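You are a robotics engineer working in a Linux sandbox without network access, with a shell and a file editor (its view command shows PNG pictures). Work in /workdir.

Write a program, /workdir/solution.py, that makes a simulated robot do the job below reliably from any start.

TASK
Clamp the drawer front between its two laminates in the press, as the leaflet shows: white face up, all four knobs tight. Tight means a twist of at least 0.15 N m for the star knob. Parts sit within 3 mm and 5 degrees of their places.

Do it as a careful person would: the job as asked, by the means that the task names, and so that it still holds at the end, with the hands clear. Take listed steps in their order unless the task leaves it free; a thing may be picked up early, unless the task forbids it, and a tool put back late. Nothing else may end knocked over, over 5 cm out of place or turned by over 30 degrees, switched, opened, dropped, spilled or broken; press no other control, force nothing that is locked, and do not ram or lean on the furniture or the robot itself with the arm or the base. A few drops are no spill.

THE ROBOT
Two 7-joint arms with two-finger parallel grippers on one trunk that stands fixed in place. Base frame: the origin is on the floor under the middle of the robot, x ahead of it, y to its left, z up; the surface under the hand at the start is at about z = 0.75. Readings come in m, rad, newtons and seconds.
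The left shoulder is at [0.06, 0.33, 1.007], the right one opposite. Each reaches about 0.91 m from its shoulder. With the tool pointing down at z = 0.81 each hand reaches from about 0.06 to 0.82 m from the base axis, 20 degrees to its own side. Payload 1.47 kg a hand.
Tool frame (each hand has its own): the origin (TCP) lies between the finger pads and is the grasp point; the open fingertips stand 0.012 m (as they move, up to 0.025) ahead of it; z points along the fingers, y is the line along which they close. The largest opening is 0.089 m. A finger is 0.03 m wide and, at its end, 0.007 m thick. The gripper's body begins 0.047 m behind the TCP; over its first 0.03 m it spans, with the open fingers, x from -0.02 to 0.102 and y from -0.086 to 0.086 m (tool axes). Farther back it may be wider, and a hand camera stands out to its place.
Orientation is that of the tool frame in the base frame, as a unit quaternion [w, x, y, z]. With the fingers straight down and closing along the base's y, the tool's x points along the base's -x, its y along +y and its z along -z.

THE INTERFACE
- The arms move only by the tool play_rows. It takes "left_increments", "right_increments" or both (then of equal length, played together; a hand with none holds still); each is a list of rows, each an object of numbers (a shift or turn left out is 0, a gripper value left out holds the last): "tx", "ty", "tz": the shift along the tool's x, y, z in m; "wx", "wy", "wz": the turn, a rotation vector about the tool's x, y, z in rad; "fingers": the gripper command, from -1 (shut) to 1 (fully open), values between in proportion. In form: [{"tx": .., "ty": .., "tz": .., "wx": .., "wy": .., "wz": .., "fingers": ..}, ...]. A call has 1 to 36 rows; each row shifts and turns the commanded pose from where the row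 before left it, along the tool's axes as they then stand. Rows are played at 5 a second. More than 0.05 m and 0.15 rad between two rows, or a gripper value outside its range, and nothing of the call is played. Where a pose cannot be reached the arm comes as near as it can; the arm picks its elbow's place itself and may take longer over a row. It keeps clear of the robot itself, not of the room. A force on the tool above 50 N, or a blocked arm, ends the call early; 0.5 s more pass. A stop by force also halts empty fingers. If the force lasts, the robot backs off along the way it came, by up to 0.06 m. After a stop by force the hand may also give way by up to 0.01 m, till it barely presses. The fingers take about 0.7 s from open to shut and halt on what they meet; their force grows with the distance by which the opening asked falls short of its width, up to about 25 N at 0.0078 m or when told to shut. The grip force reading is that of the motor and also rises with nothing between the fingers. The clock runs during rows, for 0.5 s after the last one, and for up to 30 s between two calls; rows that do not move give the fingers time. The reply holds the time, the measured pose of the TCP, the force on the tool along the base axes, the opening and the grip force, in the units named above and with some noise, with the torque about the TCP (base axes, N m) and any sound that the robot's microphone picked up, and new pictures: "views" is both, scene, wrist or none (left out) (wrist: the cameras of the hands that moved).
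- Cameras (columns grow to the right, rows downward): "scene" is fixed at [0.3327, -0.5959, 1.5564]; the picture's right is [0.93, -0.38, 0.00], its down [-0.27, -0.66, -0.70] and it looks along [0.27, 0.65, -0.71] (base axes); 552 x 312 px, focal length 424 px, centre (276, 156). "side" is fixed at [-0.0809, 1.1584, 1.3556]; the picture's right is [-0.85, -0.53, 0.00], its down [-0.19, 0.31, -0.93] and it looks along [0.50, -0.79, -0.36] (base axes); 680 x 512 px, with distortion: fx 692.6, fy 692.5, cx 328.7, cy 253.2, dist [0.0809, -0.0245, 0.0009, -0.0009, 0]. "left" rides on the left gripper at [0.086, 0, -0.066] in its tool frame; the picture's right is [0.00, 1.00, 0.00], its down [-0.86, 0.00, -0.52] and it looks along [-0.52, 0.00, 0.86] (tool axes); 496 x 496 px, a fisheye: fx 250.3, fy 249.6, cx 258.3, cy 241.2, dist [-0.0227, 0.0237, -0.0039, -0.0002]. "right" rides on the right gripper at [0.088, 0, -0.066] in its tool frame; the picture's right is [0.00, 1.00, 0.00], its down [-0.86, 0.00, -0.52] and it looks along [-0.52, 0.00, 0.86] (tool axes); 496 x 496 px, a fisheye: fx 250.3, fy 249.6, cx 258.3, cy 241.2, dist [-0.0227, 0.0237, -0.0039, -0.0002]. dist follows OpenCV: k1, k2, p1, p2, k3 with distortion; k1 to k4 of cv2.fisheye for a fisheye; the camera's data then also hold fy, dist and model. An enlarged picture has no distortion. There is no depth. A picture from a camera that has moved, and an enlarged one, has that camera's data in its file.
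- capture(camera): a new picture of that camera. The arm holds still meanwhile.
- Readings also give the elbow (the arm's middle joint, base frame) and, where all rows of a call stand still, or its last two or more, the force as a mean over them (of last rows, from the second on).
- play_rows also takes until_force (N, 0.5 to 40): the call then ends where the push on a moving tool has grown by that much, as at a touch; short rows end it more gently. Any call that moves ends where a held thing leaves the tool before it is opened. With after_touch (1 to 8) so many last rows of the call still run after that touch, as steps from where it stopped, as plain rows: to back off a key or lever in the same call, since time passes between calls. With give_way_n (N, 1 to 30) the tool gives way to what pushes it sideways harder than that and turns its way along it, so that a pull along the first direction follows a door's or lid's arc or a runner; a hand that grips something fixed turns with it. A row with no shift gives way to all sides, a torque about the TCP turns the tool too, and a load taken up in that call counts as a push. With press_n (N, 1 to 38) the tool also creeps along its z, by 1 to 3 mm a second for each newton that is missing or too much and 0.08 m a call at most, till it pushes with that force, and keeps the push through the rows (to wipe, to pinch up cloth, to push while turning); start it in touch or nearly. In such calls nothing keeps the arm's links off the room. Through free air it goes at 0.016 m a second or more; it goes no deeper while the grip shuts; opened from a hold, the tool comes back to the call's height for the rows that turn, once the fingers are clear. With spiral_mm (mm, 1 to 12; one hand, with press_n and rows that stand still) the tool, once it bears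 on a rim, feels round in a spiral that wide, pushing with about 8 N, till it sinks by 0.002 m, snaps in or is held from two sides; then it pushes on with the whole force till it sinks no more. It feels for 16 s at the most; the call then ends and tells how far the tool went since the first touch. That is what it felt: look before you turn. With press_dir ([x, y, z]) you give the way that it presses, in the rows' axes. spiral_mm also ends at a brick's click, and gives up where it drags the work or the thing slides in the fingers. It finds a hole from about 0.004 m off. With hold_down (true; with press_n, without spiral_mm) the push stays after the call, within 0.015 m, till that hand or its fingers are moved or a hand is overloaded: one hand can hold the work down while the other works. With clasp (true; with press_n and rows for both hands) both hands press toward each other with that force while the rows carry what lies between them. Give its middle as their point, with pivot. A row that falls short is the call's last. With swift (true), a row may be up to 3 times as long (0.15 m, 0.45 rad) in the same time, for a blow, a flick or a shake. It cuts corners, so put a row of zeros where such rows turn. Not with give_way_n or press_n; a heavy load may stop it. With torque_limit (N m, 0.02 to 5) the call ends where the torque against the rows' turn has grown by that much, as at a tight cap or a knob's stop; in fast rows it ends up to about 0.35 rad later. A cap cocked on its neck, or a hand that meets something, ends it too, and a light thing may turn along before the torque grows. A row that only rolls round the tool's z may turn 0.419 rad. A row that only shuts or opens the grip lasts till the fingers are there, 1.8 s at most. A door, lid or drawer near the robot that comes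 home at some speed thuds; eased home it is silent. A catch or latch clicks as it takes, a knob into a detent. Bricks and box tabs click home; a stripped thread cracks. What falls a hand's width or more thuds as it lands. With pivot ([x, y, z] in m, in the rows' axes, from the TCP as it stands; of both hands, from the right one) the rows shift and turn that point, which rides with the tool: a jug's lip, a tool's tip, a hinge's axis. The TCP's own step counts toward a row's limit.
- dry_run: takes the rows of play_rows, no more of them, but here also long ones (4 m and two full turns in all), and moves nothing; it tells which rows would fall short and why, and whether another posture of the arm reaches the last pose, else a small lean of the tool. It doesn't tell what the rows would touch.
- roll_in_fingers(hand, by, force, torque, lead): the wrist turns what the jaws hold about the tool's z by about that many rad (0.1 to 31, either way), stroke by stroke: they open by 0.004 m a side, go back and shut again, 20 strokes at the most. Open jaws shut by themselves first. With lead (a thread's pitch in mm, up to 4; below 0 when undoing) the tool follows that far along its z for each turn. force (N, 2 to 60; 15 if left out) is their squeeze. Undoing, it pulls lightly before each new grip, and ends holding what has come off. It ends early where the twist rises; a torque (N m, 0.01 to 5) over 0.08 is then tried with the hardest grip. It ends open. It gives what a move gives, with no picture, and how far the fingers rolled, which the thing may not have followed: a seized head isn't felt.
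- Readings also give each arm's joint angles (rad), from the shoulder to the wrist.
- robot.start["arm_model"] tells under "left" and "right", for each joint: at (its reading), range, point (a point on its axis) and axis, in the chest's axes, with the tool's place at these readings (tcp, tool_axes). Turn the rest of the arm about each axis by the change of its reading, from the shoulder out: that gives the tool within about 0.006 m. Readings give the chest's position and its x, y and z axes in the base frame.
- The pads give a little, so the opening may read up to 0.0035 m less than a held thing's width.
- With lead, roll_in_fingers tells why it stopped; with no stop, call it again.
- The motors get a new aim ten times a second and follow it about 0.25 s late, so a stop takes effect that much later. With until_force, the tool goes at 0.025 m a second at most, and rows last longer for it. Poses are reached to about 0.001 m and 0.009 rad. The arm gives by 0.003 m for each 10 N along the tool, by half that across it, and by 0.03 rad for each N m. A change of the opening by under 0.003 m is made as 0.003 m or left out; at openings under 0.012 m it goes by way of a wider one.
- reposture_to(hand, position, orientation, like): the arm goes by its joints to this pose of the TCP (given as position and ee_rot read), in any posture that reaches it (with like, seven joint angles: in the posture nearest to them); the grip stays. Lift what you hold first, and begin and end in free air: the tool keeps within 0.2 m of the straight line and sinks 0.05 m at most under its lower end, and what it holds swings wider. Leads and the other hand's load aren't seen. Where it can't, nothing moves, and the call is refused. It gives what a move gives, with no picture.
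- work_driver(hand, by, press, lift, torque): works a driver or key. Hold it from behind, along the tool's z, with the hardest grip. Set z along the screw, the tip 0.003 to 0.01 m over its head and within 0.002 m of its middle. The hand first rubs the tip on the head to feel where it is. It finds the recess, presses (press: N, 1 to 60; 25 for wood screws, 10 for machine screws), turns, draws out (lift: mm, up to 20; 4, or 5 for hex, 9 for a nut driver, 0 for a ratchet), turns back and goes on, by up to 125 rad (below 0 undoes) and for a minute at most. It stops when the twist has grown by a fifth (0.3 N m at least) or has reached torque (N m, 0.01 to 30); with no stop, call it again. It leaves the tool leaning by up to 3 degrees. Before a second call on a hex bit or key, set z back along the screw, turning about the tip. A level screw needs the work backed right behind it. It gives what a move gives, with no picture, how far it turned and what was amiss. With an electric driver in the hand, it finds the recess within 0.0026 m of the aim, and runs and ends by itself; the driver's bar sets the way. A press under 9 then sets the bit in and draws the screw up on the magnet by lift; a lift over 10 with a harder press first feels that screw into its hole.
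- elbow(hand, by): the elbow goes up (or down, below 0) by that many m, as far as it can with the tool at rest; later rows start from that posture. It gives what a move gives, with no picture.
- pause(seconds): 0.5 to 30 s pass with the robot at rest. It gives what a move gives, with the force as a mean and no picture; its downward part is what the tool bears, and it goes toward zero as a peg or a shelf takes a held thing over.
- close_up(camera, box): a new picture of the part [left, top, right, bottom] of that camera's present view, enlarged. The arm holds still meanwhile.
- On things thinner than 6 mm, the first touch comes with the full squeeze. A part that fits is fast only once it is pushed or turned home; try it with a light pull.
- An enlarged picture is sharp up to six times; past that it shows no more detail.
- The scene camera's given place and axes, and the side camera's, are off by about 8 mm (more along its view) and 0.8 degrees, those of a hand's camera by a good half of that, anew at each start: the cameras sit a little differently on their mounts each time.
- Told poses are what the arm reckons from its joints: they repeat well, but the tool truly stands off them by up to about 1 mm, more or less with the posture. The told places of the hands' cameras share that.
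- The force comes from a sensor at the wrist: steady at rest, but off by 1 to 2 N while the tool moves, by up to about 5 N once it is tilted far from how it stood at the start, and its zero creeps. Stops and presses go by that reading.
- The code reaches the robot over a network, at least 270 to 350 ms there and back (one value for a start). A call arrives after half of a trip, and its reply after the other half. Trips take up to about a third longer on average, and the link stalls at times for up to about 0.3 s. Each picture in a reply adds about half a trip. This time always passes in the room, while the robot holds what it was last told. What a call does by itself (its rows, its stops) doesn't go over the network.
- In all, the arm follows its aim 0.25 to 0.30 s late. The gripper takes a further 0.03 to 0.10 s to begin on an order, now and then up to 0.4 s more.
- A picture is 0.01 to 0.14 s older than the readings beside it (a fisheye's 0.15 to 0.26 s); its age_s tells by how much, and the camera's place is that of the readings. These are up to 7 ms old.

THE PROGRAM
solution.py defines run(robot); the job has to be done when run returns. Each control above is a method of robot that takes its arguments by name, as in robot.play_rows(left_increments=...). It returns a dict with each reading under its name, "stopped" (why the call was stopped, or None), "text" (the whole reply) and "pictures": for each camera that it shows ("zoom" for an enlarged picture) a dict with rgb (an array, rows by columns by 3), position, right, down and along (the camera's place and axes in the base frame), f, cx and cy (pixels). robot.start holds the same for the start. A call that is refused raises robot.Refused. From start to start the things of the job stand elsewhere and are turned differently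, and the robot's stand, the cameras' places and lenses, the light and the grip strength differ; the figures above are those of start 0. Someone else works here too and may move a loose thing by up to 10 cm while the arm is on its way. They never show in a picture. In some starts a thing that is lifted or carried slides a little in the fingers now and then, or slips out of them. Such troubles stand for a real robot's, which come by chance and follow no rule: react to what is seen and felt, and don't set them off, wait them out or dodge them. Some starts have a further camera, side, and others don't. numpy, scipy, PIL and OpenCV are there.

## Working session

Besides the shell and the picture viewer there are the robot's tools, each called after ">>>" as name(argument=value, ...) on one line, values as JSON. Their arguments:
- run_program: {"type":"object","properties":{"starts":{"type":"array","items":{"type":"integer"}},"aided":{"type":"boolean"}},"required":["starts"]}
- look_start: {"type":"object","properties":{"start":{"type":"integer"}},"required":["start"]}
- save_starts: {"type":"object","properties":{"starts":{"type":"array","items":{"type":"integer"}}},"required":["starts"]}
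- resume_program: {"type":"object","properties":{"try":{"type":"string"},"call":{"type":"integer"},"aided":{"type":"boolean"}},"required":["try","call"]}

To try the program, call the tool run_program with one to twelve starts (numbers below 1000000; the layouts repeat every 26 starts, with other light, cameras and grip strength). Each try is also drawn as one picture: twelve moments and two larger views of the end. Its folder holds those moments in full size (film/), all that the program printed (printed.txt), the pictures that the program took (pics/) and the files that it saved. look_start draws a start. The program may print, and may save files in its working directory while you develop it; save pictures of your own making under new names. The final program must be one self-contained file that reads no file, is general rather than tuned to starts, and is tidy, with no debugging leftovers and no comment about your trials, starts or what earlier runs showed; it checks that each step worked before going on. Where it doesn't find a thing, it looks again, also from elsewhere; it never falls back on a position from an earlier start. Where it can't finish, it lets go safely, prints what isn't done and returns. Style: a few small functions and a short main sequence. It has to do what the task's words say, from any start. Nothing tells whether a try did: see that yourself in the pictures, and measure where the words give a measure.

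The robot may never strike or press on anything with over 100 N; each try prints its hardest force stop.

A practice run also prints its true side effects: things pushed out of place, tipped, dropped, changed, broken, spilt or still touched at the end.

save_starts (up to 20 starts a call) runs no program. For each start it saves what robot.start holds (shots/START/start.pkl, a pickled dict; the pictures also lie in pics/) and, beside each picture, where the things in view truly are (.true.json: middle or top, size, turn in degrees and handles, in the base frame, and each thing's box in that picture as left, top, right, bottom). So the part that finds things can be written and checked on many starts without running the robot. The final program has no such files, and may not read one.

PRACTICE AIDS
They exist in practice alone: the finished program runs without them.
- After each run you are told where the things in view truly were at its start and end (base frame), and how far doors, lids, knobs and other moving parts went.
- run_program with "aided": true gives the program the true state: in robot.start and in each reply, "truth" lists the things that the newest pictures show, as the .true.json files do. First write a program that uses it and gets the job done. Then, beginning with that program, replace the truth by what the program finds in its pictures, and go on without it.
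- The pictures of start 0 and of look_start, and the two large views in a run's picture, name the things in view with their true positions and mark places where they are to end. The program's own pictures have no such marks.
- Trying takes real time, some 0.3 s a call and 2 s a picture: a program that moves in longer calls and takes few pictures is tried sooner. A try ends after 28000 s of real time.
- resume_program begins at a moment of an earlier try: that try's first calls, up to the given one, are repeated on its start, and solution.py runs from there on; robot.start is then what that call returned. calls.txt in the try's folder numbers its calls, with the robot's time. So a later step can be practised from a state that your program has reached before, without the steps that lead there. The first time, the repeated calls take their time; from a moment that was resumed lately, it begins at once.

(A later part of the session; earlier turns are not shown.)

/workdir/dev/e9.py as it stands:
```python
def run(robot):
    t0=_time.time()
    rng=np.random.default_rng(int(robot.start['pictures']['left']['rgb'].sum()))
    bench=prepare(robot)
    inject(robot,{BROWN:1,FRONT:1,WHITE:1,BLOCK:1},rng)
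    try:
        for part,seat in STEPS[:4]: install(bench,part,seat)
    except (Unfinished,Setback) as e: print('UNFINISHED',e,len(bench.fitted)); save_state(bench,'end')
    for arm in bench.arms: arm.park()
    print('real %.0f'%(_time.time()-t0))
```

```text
           ~~~~~~~~~~~~~~~~~~~~~~~~~~~~~~~~~~^~~~~~~~~~~~~~~~~~~~~~~~~~~~~~~~~~~~~~~~~~~~~~~~~~~~~~~
TypeError: can't multiply sequence by non-int of type 'numpy.bool'

start 7: the program crashed; ended at 246 s after 100 calls; force stops 0; side effects: none; picture: runs/022_start7/film.png
truly, at the start (base frame, m): brown backing laminate middle [0.605, 0.275, 0.779], turned 0.0 degrees; plywood drawer front middle [0.605, 0.361, 0.785], turned 0.0 degrees; white face laminate middle [0.605, 0.447, 0.779], turned 0.0 degrees; red pressing block middle [0.605, -0.045, 0.787], turned 0.0 degrees; clamping bar middle [0.605, -0.117, 0.777], turned 0.0 degrees; clamping bar middle [0.605, -0.171, 0.777], turned 0.0 degrees; steel spacer middle [0.442, -0.158, 0.755], turned 24.0 degrees; steel spacer middle [0.724, -0.252, 0.773], turned -159.0 degrees; steel spacer middle [0.602, -0.23, 0.773], turned -179.0 degrees; steel spacer middle [0.791, -0.192, 0.773], turned -156.0 degrees; star knob middle [0.725, 0.22, 0.779], turned -90.0 degrees; star knob middle [0.725, 0.15, 0.779], turned -90.0 degrees; star knob middle [0.725, 0.08, 0.779], turned -90.0 degrees; star knob middle [0.725, 0.01, 0.779], turned -90.0 degrees; laminate chip middle [0.39, -0.165, 0.751], turned -30.0 degrees; laminate press middle [0.595, 0.115, 0.823], turned -90.0 degrees
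truly, at the end (base frame, m): brown backing laminate middle [0.59, 0.163, 0.819], turned -102.0 degrees; plywood drawer front middle [0.605, 0.361, 0.785], turned 0.0 degrees; white face laminate middle [0.605, 0.447, 0.779], turned 0.0 degrees; red pressing block middle [0.605, -0.045, 0.787], turned 0.0 degrees; clamping bar middle [0.605, -0.117, 0.777], turned 0.0 degrees; clamping bar middle [0.605, -0.171, 0.777], turned 0.0 degrees; steel spacer middle [0.442, -0.158, 0.755], turned 24.0 degrees; steel spacer middle [0.724, -0.252, 0.773], turned -159.0 degrees; steel spacer middle [0.602, -0.23, 0.773], turned -179.0 degrees; steel spacer middle [0.791, -0.192, 0.773], turned -156.0 degrees; star knob middle [0.725, 0.22, 0.779], turned -90.0 degrees; star knob middle [0.725, 0.15, 0.779], turned -90.0 degrees; star knob middle [0.725, 0.08, 0.779], turned -90.0 degrees; star knob middle [0.725, 0.01, 0.779], turned -90.0 degrees; laminate press middle [0.595, 0.115, 0.823], turned -90.0 degrees; press kit board middle [0.72, 0.115, 0.764], turned -90.0 degrees
truly, parts that move: grinder pad turns from 0 (shut) to 360 (open) degrees: 0 at the start, 0 to 0 on the way, 0 at the end
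Trying again: the left arm was stopped: injected drop.
Traceback (most recent call last):
  File "solution.py", line 1228, in run
    for part,seat in STEPS[:4]: install(bench,part,seat)
                                ~~~~~~~^^^^^^^^^^^^^^^^^
  File "solution.py", line 1151, in g
    r=f(*a,**k); after(r,*a,**k); return r
  File "solution.py", line 1052, in install
    hunt(bench, part, seat)
    ~~~~^^^^^^^^^^^^^^^^^^^
  File "solution.py", line 838, in hunt
    guessed = search(bench, [part], point) if bench.missing(part) > 0 else []
              ~~~~~~^^^^^^^^^^^^^^^^^^^^^^
  File "solution.py", line 833, in in_seat
    return [Thing(part, bench.press @ seat)] * (norm((bench.trail - bench.press[:3, 3])[:2]) < 0.15)
           ~~~~~~~~~~~~~~~~~~~~~~~~~~~~~~~~~~^~~~~~~~~~~~~~~~~~~~~~~~~~~~~~~~~~~~~~~~~~~~~~~~~~~~~~~
TypeError: can't multiply sequence by non-int of type 'numpy.bool'

start 8: the program crashed; ended at 248 s after 102 calls; force stops 0; side effects: none; picture: runs/022_start8/film.png
truly, at the start (base frame, m): brown backing laminate middle [0.605, 0.275, 0.779], turned 0.0 degrees; plywood drawer front middle [0.605, 0.361, 0.785], turned 0.0 degrees; white face laminate middle [0.605, 0.447, 0.779], turned 0.0 degrees; red pressing block middle [0.605, -0.045, 0.787], turned 0.0 degrees; clamping bar middle [0.605, -0.117, 0.777], turned 0.0 degrees; clamping bar middle [0.605, -0.171, 0.777], turned 0.0 degrees; steel spacer middle [0.572, -0.276, 0.76], turned 178.0 degrees; steel spacer middle [0.715, -0.217, 0.773], turned 28.0 degrees; steel spacer middle [0.715, -0.156, 0.773], turned 123.0 degrees; steel spacer middle [0.654, -0.274, 0.76], turned -11.0 degrees; star knob middle [0.725, 0.22, 0.779], turned -90.0 degrees;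 star knob middle [0.725, 0.15, 0.779], turned -90.0 degrees; star knob middle [0.725, 0.08, 0.779], turned -90.0 degrees; star knob middle [0.725, 0.01, 0.779], turned -90.0 degrees; laminate press middle [0.595, 0.115, 0.823], turned -90.0 degrees; laminate chip middle [0.39, -0.165, 0.751], turned -30.0 degrees
truly, at the end (base frame, m): brown backing laminate middle [0.64, 0.29, 0.779], turned -6.0 degrees; plywood drawer front middle [0.605, 0.361, 0.785], turned 0.0 degrees; white face laminate middle [0.605, 0.447, 0.779], turned 0.0 degrees; red pressing block middle [0.605, -0.045, 0.787], turned 0.0 degrees; clamping bar middle [0.605, -0.117, 0.777], turned 0.0 degrees; clamping bar middle [0.605, -0.171, 0.777], turned 0.0 degrees; steel spacer middle [0.572, -0.276, 0.76], turned 178.0 degrees; steel spacer middle [0.715, -0.217, 0.773], turned 28.0 degrees; steel spacer middle [0.715, -0.156, 0.773], turned 123.0 degrees; steel spacer middle [0.654, -0.274, 0.76], turned -11.0 degrees; star knob middle [0.725, 0.22, 0.779], turned -90.0 degrees; star knob middle [0.725, 0.15, 0.779], turned -90.0 degrees; star knob middle [0.725, 0.08, 0.779], turned -90.0 degrees; star knob middle [0.725, 0.01, 0.779], turned -90.0 degrees; laminate press middle [0.595, 0.115, 0.823], turned -90.0 degrees; press kit board middle [0.72, 0.115, 0.764], turned -90.0 degrees
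truly, parts that move: grinder pad turns from 0 (shut) to 360 (open) degrees: 0 at the start, 0 to 0 on the way, 0 at the end
Trying again: the left arm was stopped: injected drop.
Traceback (most recent call last):
  File "solution.py", line 1228, in run
    for part,seat in STEPS[:4]: install(bench,part,seat)
                                ~~~~~~~^^^^^^^^^^^^^^^^^
  File "solution.py", line 1151, in g
    r=f(*a,**k); after(r,*a,**k); return r
  File "solution.py", line 1052, in install
    hunt(bench, part, seat)
    ~~~~^^^^^^^^^^^^^^^^^^^
  File "solution.py", line 838, in hunt
    guessed = search(bench, [part], point) if bench.missing(part) > 0 else []
              ~~~~~~^^^^^^^^^^^^^^^^^^^^^^
  File "solution.py", line 833, in in_seat
    return [Thing(part, bench.press @ seat)] * (norm((bench.trail - bench.press[:3, 3])[:2]) < 0.15)
           ~~~~~~~~~~~~~~~~~~~~~~~~~~~~~~~~~~^~~~~~~~~~~~~~~~~~~~~~~~~~~~~~~~~~~~~~~~~~~~~~~~~~~~~~~
TypeError: can't multiply sequence by non-int of type 'numpy.bool'

start 9: the program crashed; ended at 245 s after 99 calls; force stops 0; side effects: none; picture: runs/022_start9/film.png
truly, at the start (base frame, m): brown backing laminate middle [0.605, 0.275, 0.779], turned 0.0 degrees; plywood drawer front middle [0.605, 0.361, 0.785], turned 0.0 degrees; white face laminate middle [0.605, 0.447, 0.779], turned 0.0 degrees; red pressing block middle [0.605, -0.045, 0.787], turned 0.0 degrees; clamping bar middle [0.605, -0.117, 0.777], turned 0.0 degrees; clamping bar middle [0.605, -0.171, 0.777], turned 0.0 degrees; steel spacer middle [0.51, -0.187, 0.773], turned -141.0 degrees; steel spacer middle [0.638, -0.208, 0.773], turned 173.0 degrees; steel spacer middle [0.705, -0.22, 0.773], turned -150.0 degrees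; steel spacer middle [0.72, -0.178, 0.773], turned -87.0 degrees; star knob middle [0.725, 0.22, 0.779], turned -90.0 degrees; star knob middle [0.725, 0.15, 0.779], turned -90.0 degrees; star knob middle [0.725, 0.08, 0.779], turned -90.0 degrees; star knob middle [0.725, 0.01, 0.779], turned -90.0 degrees; laminate press middle [0.595, 0.115, 0.823], turned -90.0 degrees; laminate chip middle [0.39, -0.165, 0.751], turned -30.0 degrees
truly, at the end (base frame, m): brown backing laminate middle [0.59, 0.166, 0.821], turned -65.0 degrees; plywood drawer front middle [0.605, 0.361, 0.785], turned 0.0 degrees; white face laminate middle [0.605, 0.447, 0.779], turned 0.0 degrees; red pressing block middle [0.605, -0.045, 0.787], turned 0.0 degrees; clamping bar middle [0.605, -0.117, 0.777], turned 0.0 degrees; clamping bar middle [0.605, -0.171, 0.777], turned 0.0 degrees; steel spacer middle [0.51, -0.187, 0.773], turned -141.0 degrees; steel spacer middle [0.638, -0.208, 0.773], turned 173.0 degrees; steel spacer middle [0.705, -0.22, 0.773], turned -150.0 degrees; steel spacer middle [0.72, -0.178, 0.773], turned -87.0 degrees; star knob middle [0.725, 0.22, 0.779], turned -90.0 degrees; star knob middle [0.725, 0.15, 0.779], turned -90.0 degrees; star knob middle [0.725, 0.08, 0.779], turned -90.0 degrees; star knob middle [0.725, 0.01, 0.779], turned -90.0 degrees; laminate press middle [0.595, 0.115, 0.823], turned -90.0 degrees; press kit board middle [0.72, 0.115, 0.764], turned -90.0 degrees
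truly, parts that move: grinder pad turns from 0 (shut) to 360 (open) degrees: 0 at the start, 0 to 0 on the way, 0 at the end
Trying again: the left arm was stopped: stopped in row 15 (left hand): the held thing left the tool; the commanded pose is now the measured one.
Traceback (most recent call last):
  File "solution.py", line 1228, in run
    for part,seat in STEPS[:4]: install(bench,part,seat)
                                ~~~~~~~^^^^^^^^^^^^^^^^^
  File "solution.py", line 1151, in g
    r=f(*a,**k); after(r,*a,**k); return r
  File "solution.py", line 1052, in install
    hunt(bench, part, seat)
    ~~~~^^^^^^^^^^^^^^^^^^^
  File "solution.py", line 838, in hunt
    guessed = search(bench, [part], point) if bench.missing(part) > 0 else []
              ~~~~~~^^^^^^^^^^^^^^^^^^^^^^
  File "solution.py", line 833, in in_seat
    return [Thing(part, bench.press @ seat)] * (norm((bench.trail - bench.press[:3, 3])[:2]) < 0.15)
           ~~~~~~~~~~~~~~~~~~~~~~~~~~~~~~~~~~^~~~~~~~~~~~~~~~~~~~~~~~~~~~~~~~~~~~~~~~~~~~~~~~~~~~~~~
TypeError: can't multiply sequence by non-int of type 'numpy.bool'

start 10: the program crashed; ended at 268 s after 104 calls; force stops 0; side effects: none; picture: runs/022_start10/film.png
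truly, at the start (base frame, m): brown backing laminate middle [0.605, 0.375, 0.779], turned 0.0 degrees; plywood drawer front middle [0.605, 0.461, 0.785], turned 0.0 degrees; white face laminate middle [0.605, 0.547, 0.779], turned 0.0 degrees; red pressing block middle [0.605, 0.055, 0.787], turned 0.0 degrees; clamping bar middle [0.605, -0.017, 0.777], turned 0.0 degrees; clamping bar middle [0.605, -0.071, 0.777], turned 0.0 degrees; steel spacer middle [0.464, -0.116, 0.755], turned 63.0 degrees; steel spacer middle [0.626, -0.152, 0.773], turned 167.0 degrees; steel spacer middle [0.733, -0.057, 0.773], turned 128.0 degrees; steel spacer middle [0.568, -0.154, 0.773], turned -65.0 degrees; star knob middle [0.725, 0.32, 0.779], turned -90.0 degrees; star knob middle [0.725, 0.25, 0.779], turned -90.0 degrees; star knob middle [0.725, 0.18, 0.779], turned -90.0 degrees; star knob middle [0.725, 0.11, 0.779], turned -90.0 degrees; laminate press middle [0.595, 0.215, 0.823], turned -90.0 degrees; laminate chip middle [0.39, -0.065, 0.751], turned -30.0 degrees
truly, at the end (base frame, m): brown backing laminate middle [0.53, 0.331, 0.783], turned 5.0 degrees; plywood drawer front middle [0.605, 0.461, 0.785], turned 0.0 degrees; white face laminate middle [0.605, 0.547, 0.779], turned 0.0 degrees; red pressing block middle [0.605, 0.055, 0.787], turned 0.0 degrees; clamping bar middle [0.605, -0.017, 0.777], turned 0.0 degrees; clamping bar middle [0.605, -0.071, 0.777], turned 0.0 degrees; steel spacer middle [0.464, -0.116, 0.755], turned 63.0 degrees; steel spacer middle [0.626, -0.152, 0.773], turned 167.0 degrees; steel spacer middle [0.733, -0.057, 0.773], turned 128.0 degrees; steel spacer middle [0.568, -0.154, 0.773], turned -65.0 degrees; star knob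 middle [0.725, 0.32, 0.779], turned -90.0 degrees; star knob middle [0.725, 0.25, 0.779], turned -90.0 degrees; star knob middle [0.725, 0.18, 0.779], turned -90.0 degrees; star knob middle [0.725, 0.11, 0.779], turned -90.0 degrees; laminate press middle [0.595, 0.215, 0.823], turned -90.0 degrees; press kit board middle [0.72, 0.215, 0.764], turned -90.0 degrees
truly, parts that move: grinder pad turns from 0 (shut) to 360 (open) degrees: 0 at the start, 0 to 0 on the way, 0 at the end
Trying again: the left arm was stopped: injected drop.
Traceback (most recent call last):
  File "solution.py", line 1228, in run
    for part,seat in STEPS[:4]: install(bench,part,seat)
                                ~~~~~~~^^^^^^^^^^^^^^^^^
  File "solution.py", line 1151, in g
    r=f(*a,**k); after(r,*a,**k); return r
  File "solution.py", line 1052, in install
    hunt(bench, part, seat)
    ~~~~^^^^^^^^^^^^^^^^^^^
  File "solution.py", line 838, in hunt
    guessed = search(bench, [part], point) if bench.missing(part) > 0 else []
              ~~~~~~^^^^^^^^^^^^^^^^^^^^^^
  File "solution.py", line 833, in in_seat
    return [Thing(part, bench.press @ seat)] * (norm((bench.trail - bench.press[:3, 3])[:2]) < 0.15)
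           ~~~~~~~~~~~~~~~~~~~~~~~~~~~~~~~~~~^~~~~~~~~~~~~~~~~~~~~~~~~~~~~~~~~~~~~~~~~~~~~~~~~~~~~~~
TypeError: can't multiply sequence by non-int of type 'numpy.bool'

start 11: the program crashed; ended at 257 s after 102 calls; force stops 0; side effects: none; picture: runs/022_start11/film.png
truly, at the start (base frame, m): brown backing laminate middle [0.605, 0.375, 0.779], turned 0.0 degrees; plywood drawer front middle [0.605, 0.461, 0.785], turned 0.0 degrees; white face laminate middle [0.605, 0.547, 0.779], turned 0.0 degrees; red pressing block middle [0.605, 0.055, 0.787], turned 0.0 degrees; clamping bar middle [0.605, -0.017, 0.777], turned 0.0 degrees; clamping bar middle [0.734, -0.128, 0.777], turned -88.0 degrees; steel spacer middle [0.556, -0.178, 0.755], turned 29.0 degrees; steel spacer middle [0.742, -0.032, 0.773], turned -139.0 degrees; steel spacer middle [0.664, -0.127, 0.773], turned -42.0 degrees; steel spacer middle [0.778, -0.087, 0.773], turned -174.0 degrees; star knob middle [0.725, 0.32, 0.779], turned -90.0 degrees; star knob middle [0.725, 0.25, 0.779], turned -90.0 degrees; star knob middle [0.71, 0.184, 0.779], turned 36.0 degrees; star knob middle [0.725, 0.11, 0.779], turned -90.0 degrees; laminate press middle [0.595, 0.215, 0.823], turned -90.0 degrees; laminate chip middle [0.39, -0.065, 0.751], turned -30.0 degrees
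truly, at the end (base frame, m): brown backing laminate middle [0.596, 0.224, 0.828], turned -84.0 degrees; plywood drawer front middle [0.605, 0.461, 0.785], turned 0.0 degrees; white face laminate middle [0.605, 0.547, 0.779], turned 0.0 degrees; red pressing block middle [0.605, 0.055, 0.787], turned 0.0 degrees; clamping bar middle [0.605, -0.017, 0.777], turned 0.0 degrees; clamping bar middle [0.734, -0.128, 0.777], turned -88.0 degrees; steel spacer middle [0.556, -0.178, 0.755], turned 29.0 degrees; steel spacer middle [0.742, -0.032, 0.773], turned -139.0 degrees; steel spacer middle [0.664, -0.127, 0.773], turned -42.0 degrees; steel spacer middle [0.778, -0.087, 0.773], turned -174.0 degrees; star knob middle [0.725, 0.32, 0.779], turned -90.0 degrees; star knob middle [0.725, 0.25, 0.779], turned -90.0 degrees; star knob middle [0.71, 0.184, 0.779], turned 37.0 degrees; star knob middle [0.725, 0.11, 0.779], turned -90.0 degrees; laminate press middle [0.595, 0.215, 0.823], turned -90.0 degrees; press kit board middle [0.72, 0.215, 0.764], turned -90.0 degrees
truly, parts that move: grinder pad turns from 0 (shut) to 360 (open) degrees: 0 at the start, 0 to 0 on the way, 0 at the end
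Trying again: the left arm was stopped: injected drop.
Traceback (most recent call last):
  File "solution.py", line 1228, in run
    for part,seat in STEPS[:4]: install(bench,part,seat)
                                ~~~~~~~^^^^^^^^^^^^^^^^^
  File "solution.py", line 1151, in g
    r=f(*a,**k); after(r,*a,**k); return r
  File "solution.py", line 1052, in install
    hunt(bench, part, seat)
    ~~~~^^^^^^^^^^^^^^^^^^^
  File "solution.py", line 838, in hunt
    guessed = search(bench, [part], point) if bench.missing(part) > 0 else []
              ~~~~~~^^^^^^^^^^^^^^^^^^^^^^
  File "solution.py", line 833, in in_seat
    return [Thing(part, bench.press @ seat)] * (norm((bench.trail - bench.press[:3, 3])[:2]) < 0.15)
           ~~~~~~~~~~~~~~~~~~~~~~~~~~~~~~~~~~^~~~~~~~~~~~~~~~~~~~~~~~~~~~~~~~~~~~~~~~~~~~~~~~~~~~~~~
TypeError: can't multiply sequence by non-int of type 'numpy.bool'
```

```bash
cd /workdir && ls && ls dev && wc -l dev/a_vision.py dev/b_arm.py dev/c_job.py dev/d_dbg.py dev/e9.py && cat dev/a_vision.py
```

```text
dev
dev_bak1
dev_bak2
mk.sh
pics
runs
shots
solution.py
start0
v
a_vision.py
b_arm.py
ba.py
base.py
c1.py
c2.py
c_job.py
d_dbg.py
e1.py
e2.py
e3.py
e4.py
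e5.py
e6.py
e7.py
e8.py
e9.py
ed.py
g2.py
geo.py
h1.py
l1.py
l2.py
l3.py
l4.py
l5.py
lay.py
mont.py
p1.py
p2.py
p3.py
s1.py
s2.py
t1.py
t2.py
t3.py
t4.py
t5.py
t6.py
t7.py
t8.py
tr.py
truth.py
vt.py
  453 dev/a_vision.py
  248 dev/b_arm.py
  416 dev/c_job.py
  104 dev/d_dbg.py
   10 dev/e9.py
 1231 total
"""Loads the laminate press as its leaflet shows and tightens the four star knobs.

Everything is located with the hand cameras, by fitting the edges of simple solid models.
Poses are 4 x 4 matrices in the base frame; a part's origin is the middle of its underside.
"""
from dataclasses import dataclass
from itertools import product

import cv2
import numpy as np
from numpy.linalg import inv, norm
from scipy.optimize import least_squares
from scipy.spatial.transform import Rotation

TABLE, BOARD = 0.750, 0.768


# ---------------------------------------------------------------- geometry

def frame(x=0.0, y=0.0, z=0.0, yaw=0.0, pitch=0.0, roll=0.0):
    return pose_of([x, y, z], Rotation.from_euler("ZYX", [yaw, pitch, roll]))


def pose_of(position, rotation):
    pose = np.eye(4)
    pose[:3, :3], pose[:3, 3] = rotation.as_matrix(), position
    return pose


def twist(vector):
    return pose_of(vector[:3], Rotation.from_rotvec(vector[3:]))


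def untwist(pose):
    return np.r_[pose[:3, 3], Rotation.from_matrix(pose[:3, :3]).as_rotvec()]


def moved(pose, points):
    return np.asarray(points) @ pose[:3, :3].T + pose[:3, 3]


def raised(pose, by):
    return frame(z=by) @ pose


def heading(vector):
    return np.arctan2(vector[1], vector[0])


def apart(a, b):
    return norm(a[:2, 3] - b[:2, 3])


def tilt_of(pose):
    """A pose's rotation without its turn about the vertical."""
    _, pitch, roll = Rotation.from_matrix(pose[:3, :3]).as_euler("ZYX")
    return frame(pitch=pitch, roll=roll)


def behind(eye, points, boxes):
    """Which points are hidden from the eye by any of the boxes, each given by two corners."""
    a, b = (boxes - eye).transpose(1, 2, 0)[..., None] / (points - eye + 1e-12).T[:, None]
    enter, leave = np.minimum(a, b).max(0), np.maximum(a, b).min(0)
    return ((enter < leave) & (enter < 1) & (leave > 0)).any(0)


class Prism:
    """An upright solid, or a hole, with a counter-clockwise outline."""

    def __init__(self, ring, tangents, low, high, hole=False):
        self.ring, self.low, self.high, self.hole = ring, low, high, hole
        self.tangents = np.c_[tangents / norm(tangents, axis=1)[:, None], np.zeros(len(ring))]
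        self.box = [np.r_[ring.min(0), low] + 5e-4, np.r_[ring.max(0), high] - 5e-4]

    def rim(self, z):
        return np.c_[self.ring, np.full(len(self.ring), z)]

    def edges(self, eye):
        """Rows of point and direction along the edges that show from the eye."""
        facing = np.cross(eye - self.rim(0), self.tangents)[:, 2] > 0
        facing &= not self.hole
        rows = [np.c_[self.rim(self.high), self.tangents][facing | (eye[2] > self.high)],
                np.c_[self.rim(self.low), self.tangents][(facing | (eye[2] < self.low)) & (self.low < self.high)]]
        heights = np.arange(self.low + 0.002, self.high - 0.001, 0.003)
        for i in np.flatnonzero(facing != np.roll(facing, 1)):
            corner = (self.ring[i] + self.ring[i - 1]) / 2
            rows.append(np.reshape([[*corner, z, 0, 0, 1] for z in heights], (-1, 6)))
        return np.vstack(rows)


def block(length, width, low, high, at=(0, 0)):
    corners = np.array([[1, 1], [-1, 1], [-1, -1], [1, -1], [1, 1]]) * [length / 2, width / 2] + at
    sides = [np.linspace(a, b, int(np.clip(norm(b - a) / 0.003, 8, 30))) for a, b in zip(corners, corners[1:])]
    return Prism(np.vstack(sides), np.vstack([np.gradient(side, axis=0) for side in sides]), low, high)


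def disc(radius, low, high, at=(0, 0), lobes=0.0, hole=False):
    angle = np.linspace(0, 2 * np.pi, 60 if radius > 0.005 else 20, endpoint=False)
    ring = (radius - lobes * np.cos(6 * angle))[:, None] * np.c_[np.sin(-angle), np.cos(angle)] + at
    return Prism(ring, np.roll(ring, -1, 0) - np.roll(ring, 1, 0), low, high, hole)


@dataclass(eq=False)
class Part:
    name: str
    solids: list
    width: float = 0.0      # between the jaws, which close along the part's y
    tips: float = 0.0       # height of the fingertips over the part's underside
    ways: int = 2           # turns about its z that look alike
    rests: tuple = ()       # pitch and roll of the ways it may lie after a fall

    def __post_init__(self):
        self.points = np.vstack([s.rim(z) for s in self.solids for z in np.linspace(s.low, s.high, 3)])
        self.height, self.radius = self.points[:, 2].max(), norm(self.points[:, :2], axis=1).max()
        self.grain = float(np.clip(self.radius / 25, 0.0006, 0.0016))
        self.round = self.ways > 2
        self.spins = [frame(yaw=np.radians(spin)) for spin in range(0, 360, 15 if self.round else 180)]

    def boxes(self, but=None):
        return np.reshape([solid.box for solid in self.solids if solid is not but and not solid.hole], (-1, 2, 3))

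    def edges(self, eye):
        """Points and directions of the edges that show from the eye, all in the part's frame."""
        rows = [(solid, solid.edges(eye)) for solid in self.solids]
        rows = np.vstack([edge[~behind(eye, edge[:, :3], self.boxes(but=solid))] for solid, edge in rows])
        return rows[:, :3], rows[:, 3:]


@dataclass(eq=False)
class Thing:
    part: Part
    pose: np.ndarray
    score: float = 1.0

    def points(self):
        return moved(self.pose, self.part.points)

    def middle(self):
        return moved(self.pose, [0, 0, self.part.height / 2])

    def hides(self, eye, points):
        return behind(moved(inv(self.pose), eye), moved(inv(self.pose), points), self.part.boxes())

    def cuts(self, other, depth):
        """Whether the other thing reaches deeper than that into this one."""
        local, boxes = moved(inv(self.pose), other.points())[:, None], self.part.boxes()
        return ((local > boxes[:, 0] + depth) & (local < boxes[:, 1] - depth)).all(2).any()

    def holds_middle_of(self, other):
        room = np.ptp(self.part.points, axis=0) / 2 + 0.004
        return (abs((other.middle() - self.middle()) @ self.pose[:3, :3]) < room).all()


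# ---------------------------------------------------------------- the kit

STUDS = [(-0.048, 0.045), (-0.048, -0.045), (0.048, 0.045), (0.048, -0.045)]
STUD_TOP, GUIDE_TOP = 0.110, 0.059
PRESS = Part("press", [block(0.132, 0.200, 0.022, 0.022), block(0.056, 0.172, 0.032, 0.032),
                       *[block(0.070, 0.0052, 0.059, 0.059, (0, y)) for y in (-0.0916, 0.0916)],
                       *[disc(0.004, 0.030, STUD_TOP - 0.001, at) for at in STUDS]])
LOADED_PRESS = Part("press without its bed", PRESS.solids[:1] + PRESS.solids[2:])
STUD = Part("stud", [disc(0.004, 0.097, STUD_TOP - 0.001), disc(0.003, STUD_TOP, STUD_TOP)])
RISER_PLACES = [(0.010, y) for y in (0.160, 0.246, 0.332, -0.160)]
FIXTURES = Part("bench, board, press, risers and corner stops", [
    block(2, 2, -0.1, TABLE - BOARD), block(0.49, 0.74, -0.1, 0, (0.125, 0)),
    block(0.132, 0.200, 0, 0.022), block(0.056, 0.172, 0, 0.032), *PRESS.solids[4:],
    *[block(0.070, 0.005, 0.022, GUIDE_TOP, (0, y)) for y in (-0.0916, 0.0916)],
    *[block(0.006, 0.022, 0.022, GUIDE_TOP, at) for at in product((-0.032, 0.032), (-0.081, 0.081))],
    *[block(0.012, 0.034, 0, 0.010, (x + side, y)) for x, y in RISER_PLACES for side in (-0.055, 0.055)],
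    *[block(0.032, 0.032, 0, 0.010, at) for at in product((-0.061, 0.061), (-0.095, 0.095))]])

PROPPED = ((0.3, 0), (0, 0.35), (0.6, 0), (0, 0.8))
BROWN = Part("brown laminate", [block(0.170, 0.056, 0, 0.0015)], 0.056, -0.003, rests=PROPPED)
FRONT = Part("drawer front", [block(0.170, 0.056, 0, 0.015)], 0.056, 0.003, rests=PROPPED)
WHITE = Part("white laminate", [block(0.170, 0.056, 0, 0.0015)], 0.056, -0.003, rests=PROPPED)
BLOCK = Part("red block", [block(0.170, 0.056, 0, 0.018)], 0.056, 0.004, rests=PROPPED)
BAR = Part("bar", [block(0.126, 0.022, 0, 0.018), *[disc(0.0047, 0, 0.018, (x, 0), hole=True) for x in (-0.048, 0.048)]],
           0.022, 0.004, rests=((0, 1.57), (0.35, 0), (0.35, 1.57), (0, 0.7)))
SPACER = Part("spacer", [disc(0.011, 0, 0.010), disc(0.0047, 0, 0.010, hole=True)],
              0.022, 0.0015, 60, rests=((1.57, 0), (0.6, 0)))
KNOB = Part("knob", [disc(0.0168, 0.010, 0.022, lobes=0.0022), disc(0.010, 0, 0.010), disc(0.0046, 0, 0.022, hole=True)],
            0.038, 0.008, 6, rests=((3.14, 0), (0.77, 0), (1.57, 0), (2.6, 0)))

COLOURS = {BROWN: (100, 80, 66), FRONT: (194, 186, 159), WHITE: (205, 217, 226), BLOCK: (165, 103, 93)}

# Where each part goes, in the press's frame, in the leaflet's order.
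STEPS = [(BROWN, frame(z=0.032, yaw=np.pi / 2)), (FRONT, frame(z=0.0335, yaw=np.pi / 2)),
         (WHITE, frame(z=0.0485, yaw=np.pi / 2)), (BLOCK, frame(z=0.050, yaw=np.pi / 2)),
         *[(BAR, frame(y=y, z=0.068)) for y in (0.045, -0.045)],
         *[(SPACER, frame(*at, 0.086)) for at in STUDS], *[(KNOB, frame(*at, 0.102)) for at in STUDS]]

# The heights that each part lies on when nothing has disturbed it.
RISERS = BOARD + 0.010
LEVELS = {**dict.fromkeys(COLOURS, [RISERS]), **dict.fromkeys((BAR, SPACER, KNOB), [BOARD, TABLE])}

# Points on the leaflet, on the board's rim and on a fence before the tools beside the board, in the press's frame.
KEEP_OFF = [*[[0.177 + 0.5 * up, y, 0.866 * up] for up in np.linspace(0, 0.3, 21) for y in np.linspace(-0.21, 0.21, 29)],
            *product([-0.12], np.linspace(-0.37, 0.37, 150), [0]), *product(np.linspace(-0.12, 0.37, 100), [-0.37, 0.37], [0]),
            *product(np.linspace(-0.3, 0.3, 41), [0.445], np.linspace(0, 0.2, 14))]


def fingertip(opening):
    """How far the fingertips stand ahead of the TCP."""
    return np.interp(opening, [0, 0.022, 0.036, 0.055, 0.07, 0.089], [0.0245, 0.025, 0.0243, 0.022, 0.0186, 0.012])


def hand_boxes(opening):
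    """Corners of boxes round the hand, in the tool frame; the last two hold the camera."""
    tip, jaw = fingertip(opening), opening / 2
    link = np.linspace([0, jaw + 0.011, tip - 0.050], [0, 0.048 + 0.4 * opening, tip - 0.069 - 0.2 * opening], 7)
    finger = np.array([[[-0.015, jaw, tip - 0.010], [0.015, jaw + 0.008, tip]],
                       [[-0.015, jaw, -0.047], [0.015, jaw + 0.014, tip - 0.010]],
                       *[[point - [0.007, 0.005, 0.005], point + [0.007, 0.005, 0.005]] for point in link]])
    rest = [[[-0.022, -0.053, -0.080], [0.024, 0.053, -0.047]], [[-0.055, -0.058, -0.25], [0.04, 0.058, -0.08]],
            [[0.040, -0.010, -0.140], [0.075, 0.010, -0.090]], [[0.074, -0.018, -0.11], [0.114, 0.018, -0.060]]]
    return np.vstack([finger, np.sort(finger * [1, -1, 1], axis=1), rest])


# ---------------------------------------------------------------- vision

class View:
    """An enlarged picture from a hand camera, with the hand's state at that moment."""

    def __init__(self, picture, mount, tool, opening):
        axes = np.transpose([picture[key] for key in ("right", "down", "along")])
        self.told = pose_of(picture["position"], Rotation.from_matrix(axes))
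        self.camera = self.told @ mount
        self.eye, self.tool, self.opening = self.camera[:3, 3], tool, opening
        self.focal, self.centre = picture["f"], np.array([picture["cx"], picture["cy"]])
        self.image, self.blurred = np.sqrt(np.asarray(picture["rgb"], np.float32)), {}

    def pixels(self, points, camera=None):
        local = moved(inv(self.camera if camera is None else camera), points)
        return local[..., :2] / np.maximum(local[..., 2:], 1e-3) * self.focal + self.centre

    def pixel_size(self, point):
        return abs(moved(inv(self.camera), point)[2]) / self.focal

    def colours(self, points, blur=0.8):
        """Colours at a two-dimensional array of points."""
        u, blur = self.pixels(points).astype(np.float32), round(blur, 1)
        if blur not in self.blurred:
            self.blurred[blur] = cv2.GaussianBlur(self.image, (0, 0), blur)
        return cv2.remap(self.blurred[blur], u[..., 0], u[..., 1], cv2.INTER_LINEAR, borderMode=cv2.BORDER_REPLICATE)

    def shows(self, points, others=()):
        """Which points are in the picture and hidden neither by the hand nor by the other things."""
        u = self.pixels(points)
        seen = ((u > 3) & (u < np.array(self.image.shape[1::-1]) - 4)).all(1)
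        eye, local = moved(inv(self.tool), self.eye), moved(inv(self.tool), points)
        seen &= ~behind(eye, local, hand_boxes(self.opening)[:-3] + [[-0.001], [0.001]])
        for other in others:
            seen &= ~other.hides(self.eye, points)
        return seen


def edge_responses(view, centre, z, grain, half):
    """A level map round the centre of how well the picture shows an edge, for 12 edge directions."""
    x, y = np.mgrid[-half:half + 1, -half:half + 1] * grain
    points = np.dstack([x + centre[0], y + centre[1], np.full(x.shape, z)])
    ortho = view.colours(points, max(0.7, 0.6 * grain / view.pixel_size(points[half, half])))
    gradient = np.gradient(ortho, axis=0) + 1j * np.gradient(ortho, axis=1)
    doubled = (gradient ** 2).sum(2)
    coarse = points[::4, ::4]
    shown = view.shows(coarse.reshape(-1, 3)).reshape(coarse.shape[:2])
    doubled *= cv2.resize(shown.astype(np.float32), x.shape) / (abs(doubled) + 0.06)
    return [cv2.GaussianBlur(-(doubled * np.exp(-2j * angle)).real.astype(np.float32), (0, 0), 0.8)
            for angle in np.arange(12) * np.pi / 12]


def scan(view, part, centre, span, count, tilt=frame()):
    """The likeliest poses of a part with that tilt at the centre's height, up to span from it."""
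    half, margin, maps = int(span / part.grain), int(norm(part.points, axis=1).max() / part.grain) + 2, {}
    yaws = np.arange(0, 2 * np.pi / (part.ways if abs(tilt[2, 2]) > 0.999 else 1), 3 * part.grain / part.radius)
    scores = np.zeros((len(yaws), 2 * half + 1, 2 * half + 1), np.float32)
    ray = (centre - view.eye) / (centre - view.eye)[2]
    for score, yaw in zip(scores, yaws):
        turn = frame(yaw=yaw) @ tilt
        if abs(ray @ turn[:3, 2]) < 0.2 * part.round:    # a ring seen edge-on is like any two lines
            continue
        points, directions = (moved(turn, x) for x in part.edges(moved(inv(turn), view.eye - centre)))
        directions = directions - directions[:, 2:] * ray
        clear = norm(directions, axis=1) > 0.2
        cells = np.round(points[clear] / [part.grain, part.grain, 0.002]).astype(int) + [margin, margin, 0]
        for (i, j, level), k in zip(cells, np.round(heading(directions[clear].T) * 12 / np.pi).astype(int) % 12):
            if level not in maps:
                maps[level] = edge_responses(view, centre, centre[2] + 0.002 * level, part.grain, half + margin)
            score += maps[level][k][i:i + 2 * half + 1, j:j + 2 * half + 1]
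        score /= len(cells)
    best, poses = scores.max(0), []
    while len(poses) < count and best.max() > 0.15:
        i, j = np.unravel_index(best.argmax(), best.shape)
        place = centre + np.array([i - half, j - half, 0]) * part.grain
        poses.append(frame(*place, yaws[scores[:, i, j].argmax()]) @ tilt)
        cv2.circle(best, (int(j), int(i)), 10, 0, -1)
    return poses


def edges_in(view, part, pose, others):
    """A part's edge points that the view shows, with the picture's directions along and across the edges."""
    points, along = part.edges(moved(inv(pose), view.eye))
    points, along = moved(pose, points), along @ pose[:3, :3].T
    seen = view.shows(points, others)
    seen &= seen.sum() > max(12, 0.15 * len(seen))
    rays = points[seen] - view.eye
    across = np.cross(along[seen], rays)
    along = np.cross(rays, across)
    return points[seen], *(x / (norm(x, axis=1)[:, None] + 1e-12) for x in (along, across))


def edge_offsets(view, points, directions, normals, reach):
    """How far along each normal the picture's nearest clear edge lies, and whether there is one."""
    size = view.pixel_size(points.mean(0))
    width = max(size, 1.5e-4)
    reach = max(reach, 2 * width)
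    steps = np.arange(-reach - width, reach + 1.25 * width, width / 2)
    line = points[:, None] + steps[None, :, None] * normals[:, None]
    profile = np.mean([view.colours(line + k * width * directions[:, None], 0.8 * width / size)
                       for k in (-3, -1.5, 0, 1.5, 3)], axis=0)
    slope, steps = norm(profile[:, 2:] - profile[:, :-2], axis=2), steps[1:-1]
    before, peak, after = slope[:, :-2], slope[:, 1:-1], slope[:, 2:]
    merit = np.sqrt(peak) * (peak >= before) * (peak >= after) * np.exp(-(steps[1:-1] / reach) ** 2)
    at = np.arange(len(points)), merit.argmax(1)
    fraction = (before - after)[at] / np.minimum(2 * (before - 2 * peak + after)[at], -1e-6)
    return steps[1:-1][at[1]] + fraction.clip(-1, 1) * width / 2, (merit[at] > 0) & (peak[at] > 0.22)


def agreement(view, thing, others=()):
    """How well the picture shows a thing's edges: on the whole, and along their weakest stretch. 1 is best."""
    points, along, across = edges_in(view, thing.part, thing.pose, others)
    if not len(points):
        return 0.0, 0.0
    size = view.pixel_size(points.mean(0))
    width = max(size, 2e-4)
    grid = [points + width * (i * across + j * along) for i in range(-2, 3) for j in range(-2, 3)]
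    patch = view.colours(np.array(grid), 0.8 * width / size).reshape(5, 5, -1, 3)
    a = np.average(((patch[2:, 1:-1] - patch[:-2, 1:-1]) ** 2).sum(3).mean(1), 0, [1, 2, 1])
    b = np.average(((patch[1:-1, 2:] - patch[1:-1, :-2]) ** 2).sum(3).mean(1), 0, [1, 2, 1])
    each, stretch = (a - b) / (a + b + 0.1), max(3, len(points) // 6)
    return each.mean(), np.convolve(each, np.ones(stretch) / stretch, "valid").min()


def fit(views, part, start, slack, reach=0.003, others=()):
    """Draws a part's edges onto the pictures'. Slack is the doubt in the start along and about the base's axes."""
    shift, pose, stiffness = np.zeros(6), start, np.diag(np.array(slack) ** -2.0)
    for span in np.geomspace(reach, 0.0008, 6):
        rows = [np.zeros((0, 8))]
        for view in views:
            points, along, across = edges_in(view, part, pose, others)
            if len(points):
                offsets, found = edge_offsets(view, points, along, across, span)
                rows.append(np.c_[across, np.cross(points - pose[:3, 3], across), offsets, found / len(found)])
        rows, step = np.vstack(rows), np.zeros(6)
        jacobian, offsets, weights = rows[:, :6], rows[:, 6], rows[:, 7] / 1e-4 ** 2
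        for _ in range(6):
            weighted = jacobian.T * weights / (1 + (1.5 * (offsets - jacobian @ step) / span) ** 2) ** 2
            step = np.linalg.solve(weighted @ jacobian + stiffness, weighted @ offsets - stiffness @ shift)
        shift += step
        pose = pose_of(start[:3, 3] + shift[:3], Rotation.from_rotvec(shift[3:]) * Rotation.from_matrix(start[:3, :3]))
    return Thing(part, pose, np.mean([agreement(view, Thing(part, pose), others)[0] for view in views]))


def colour_fits(view, thing):
    """Whether the top of a slab looks more like its own kind than like the other slabs."""
    if thing.part not in COLOURS:
        return True
    top = moved(thing.pose, thing.part.points * [0.7, 0.7, 0] + [0, 0, thing.part.height])
    seen = np.median(view.colours(top[None], 2.0)[0], axis=0) ** 2 + 1

    def unlike(part):
        red, green, blue = np.log(seen / COLOURS[part])
        return norm([red - green, blue - green, 0.25 * green])

    return min(COLOURS, key=unlike) is thing.part


def detect(view, part, centre, span, count, others):
    """Things of one part that lie flat at the centre's height, the clearest first."""
    found = []
    for start in scan(view, part, centre, span, count):
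        seen = fit([view], part, start, [0.005, 0.005, 0.0004, 0.002, 0.002, 0.2], 2.5 * part.grain, others).pose
        thing = Thing(part, frame(*seen[:2, 3], centre[2], heading(seen[:, 0])))
        thing.score = np.mean(agreement(view, thing, others))
        plain = view.shows(thing.points(), others).mean() > 0.5
        if thing.score > (0.4 if part.round else 0.5) and plain and colour_fits(view, thing):
            found.append(thing)
    return sorted(found, key=lambda thing: -thing.score)


def distinct(things):
    """The clearest things, without those that share a place with a clearer one."""
    kept = []
    for thing in sorted(things, key=lambda thing: -thing.score):
        if not any(thing.holds_middle_of(other) or other.holds_middle_of(thing) for other in kept):
            kept.append(thing)
    return kept


ADRIFT = [0.01, 0.01, 0.01, 0.2, 0.2, 0.2]


def guesses(view, part, tilt, centre, span, others):
    """The likeliest poses, at any height and near that tilt, that one view suggests for a part."""
    levels = BOARD - moved(tilt, part.points)[:, 2].min() + np.arange(-0.018, 0.1, 0.018 if part.round else 0.009)
    found = [fit([view], part, start, ADRIFT, 3 * part.grain, others) for z in levels
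             for start in scan(view, part, np.r_[centre[:2], z], span, 8 if part.round else 2, tilt)]
    return distinct([thing for thing in found if thing.score > 0.45 and plausible(thing, view, others, 0.01)])[:8]


def plausible(thing, view, others, depth=0.003):
    return colour_fits(view, thing) and not any(other.cuts(thing, depth) for other in others)


def triangulate(views, guess, eye, others):
    """Slides a guess along its line of sight to where the views agree, and fits it to them all."""
    ray = (guess.middle() - eye) / norm(guess.middle() - eye)
    slid = [Thing(guess.part, frame(*step * ray) @ guess.pose) for step in np.arange(-0.036, 0.037, 0.002)]
    start = max(slid, key=lambda thing: sum(agreement(view, thing, others)[0] for view in views if view.eye is not eye))
    return fit(views, guess.part, start.pose, ADRIFT, 3 * guess.part.grain, others)


def locate(views, part, centre, span, others):
    """Things of one part in any pose round the centre, the clearest first."""
    found = [triangulate(views, guess, view.eye, others) for view, (pitch, roll) in product(views, [(0, 0), *part.rests])
             for guess in guesses(view, part, frame(pitch=pitch, roll=roll), centre, span, others)]
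    for thing in found:
        thing.score = np.mean([agreement(view, thing, others) for view in views])
    return distinct([thing for thing in found if thing.score > 0.3 and plausible(thing, views[0], others)])


def spot_press(view, centre, span):
    """The press as a camera sees it whose seat on the hand is not yet known, or None."""
    fits = [fit([view], PRESS, start, [0.01, 0.01, 0.01, 0.01, 0.01, 0.05], 0.005)
            for z in (-0.006, 0.0, 0.006) for start in scan(view, PRESS, np.r_[centre[:2], BOARD + z], span, 1)]
    best = max(fits, key=lambda thing: thing.score, default=None)
    if best is None or best.score < 0.5:
        return None
    return best.pose if best.pose[0, 0] > 0 else best.pose @ frame(yaw=np.pi)


def calibrate(sightings):
    """The camera's true seat and the press's pose, from (view, press as seen) at several turns of the hand."""
    points = PRESS.points[::7]

    def misses(x):
        press = moved(frame(x[6], x[7], BOARD, x[8]), points)
        rows = [(view.pixels(press, view.told @ twist(x[:6])) - view.pixels(moved(seen, points))).ravel()
                for view, seen in sightings]
        return np.concatenate(rows + [x[:6] / [0.003, 0.003, 0.003, 0.005, 0.005, 0.005]])

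    first = sightings[0][1]
    x = least_squares(misses, np.r_[np.zeros(6), first[:2, 3], heading(first[:, 0])], x_scale=1e-3, loss="soft_l1").x
    return twist(x[:6]), frame(x[6], x[7], BOARD, x[8]), np.mean(abs(misses(x)))
```

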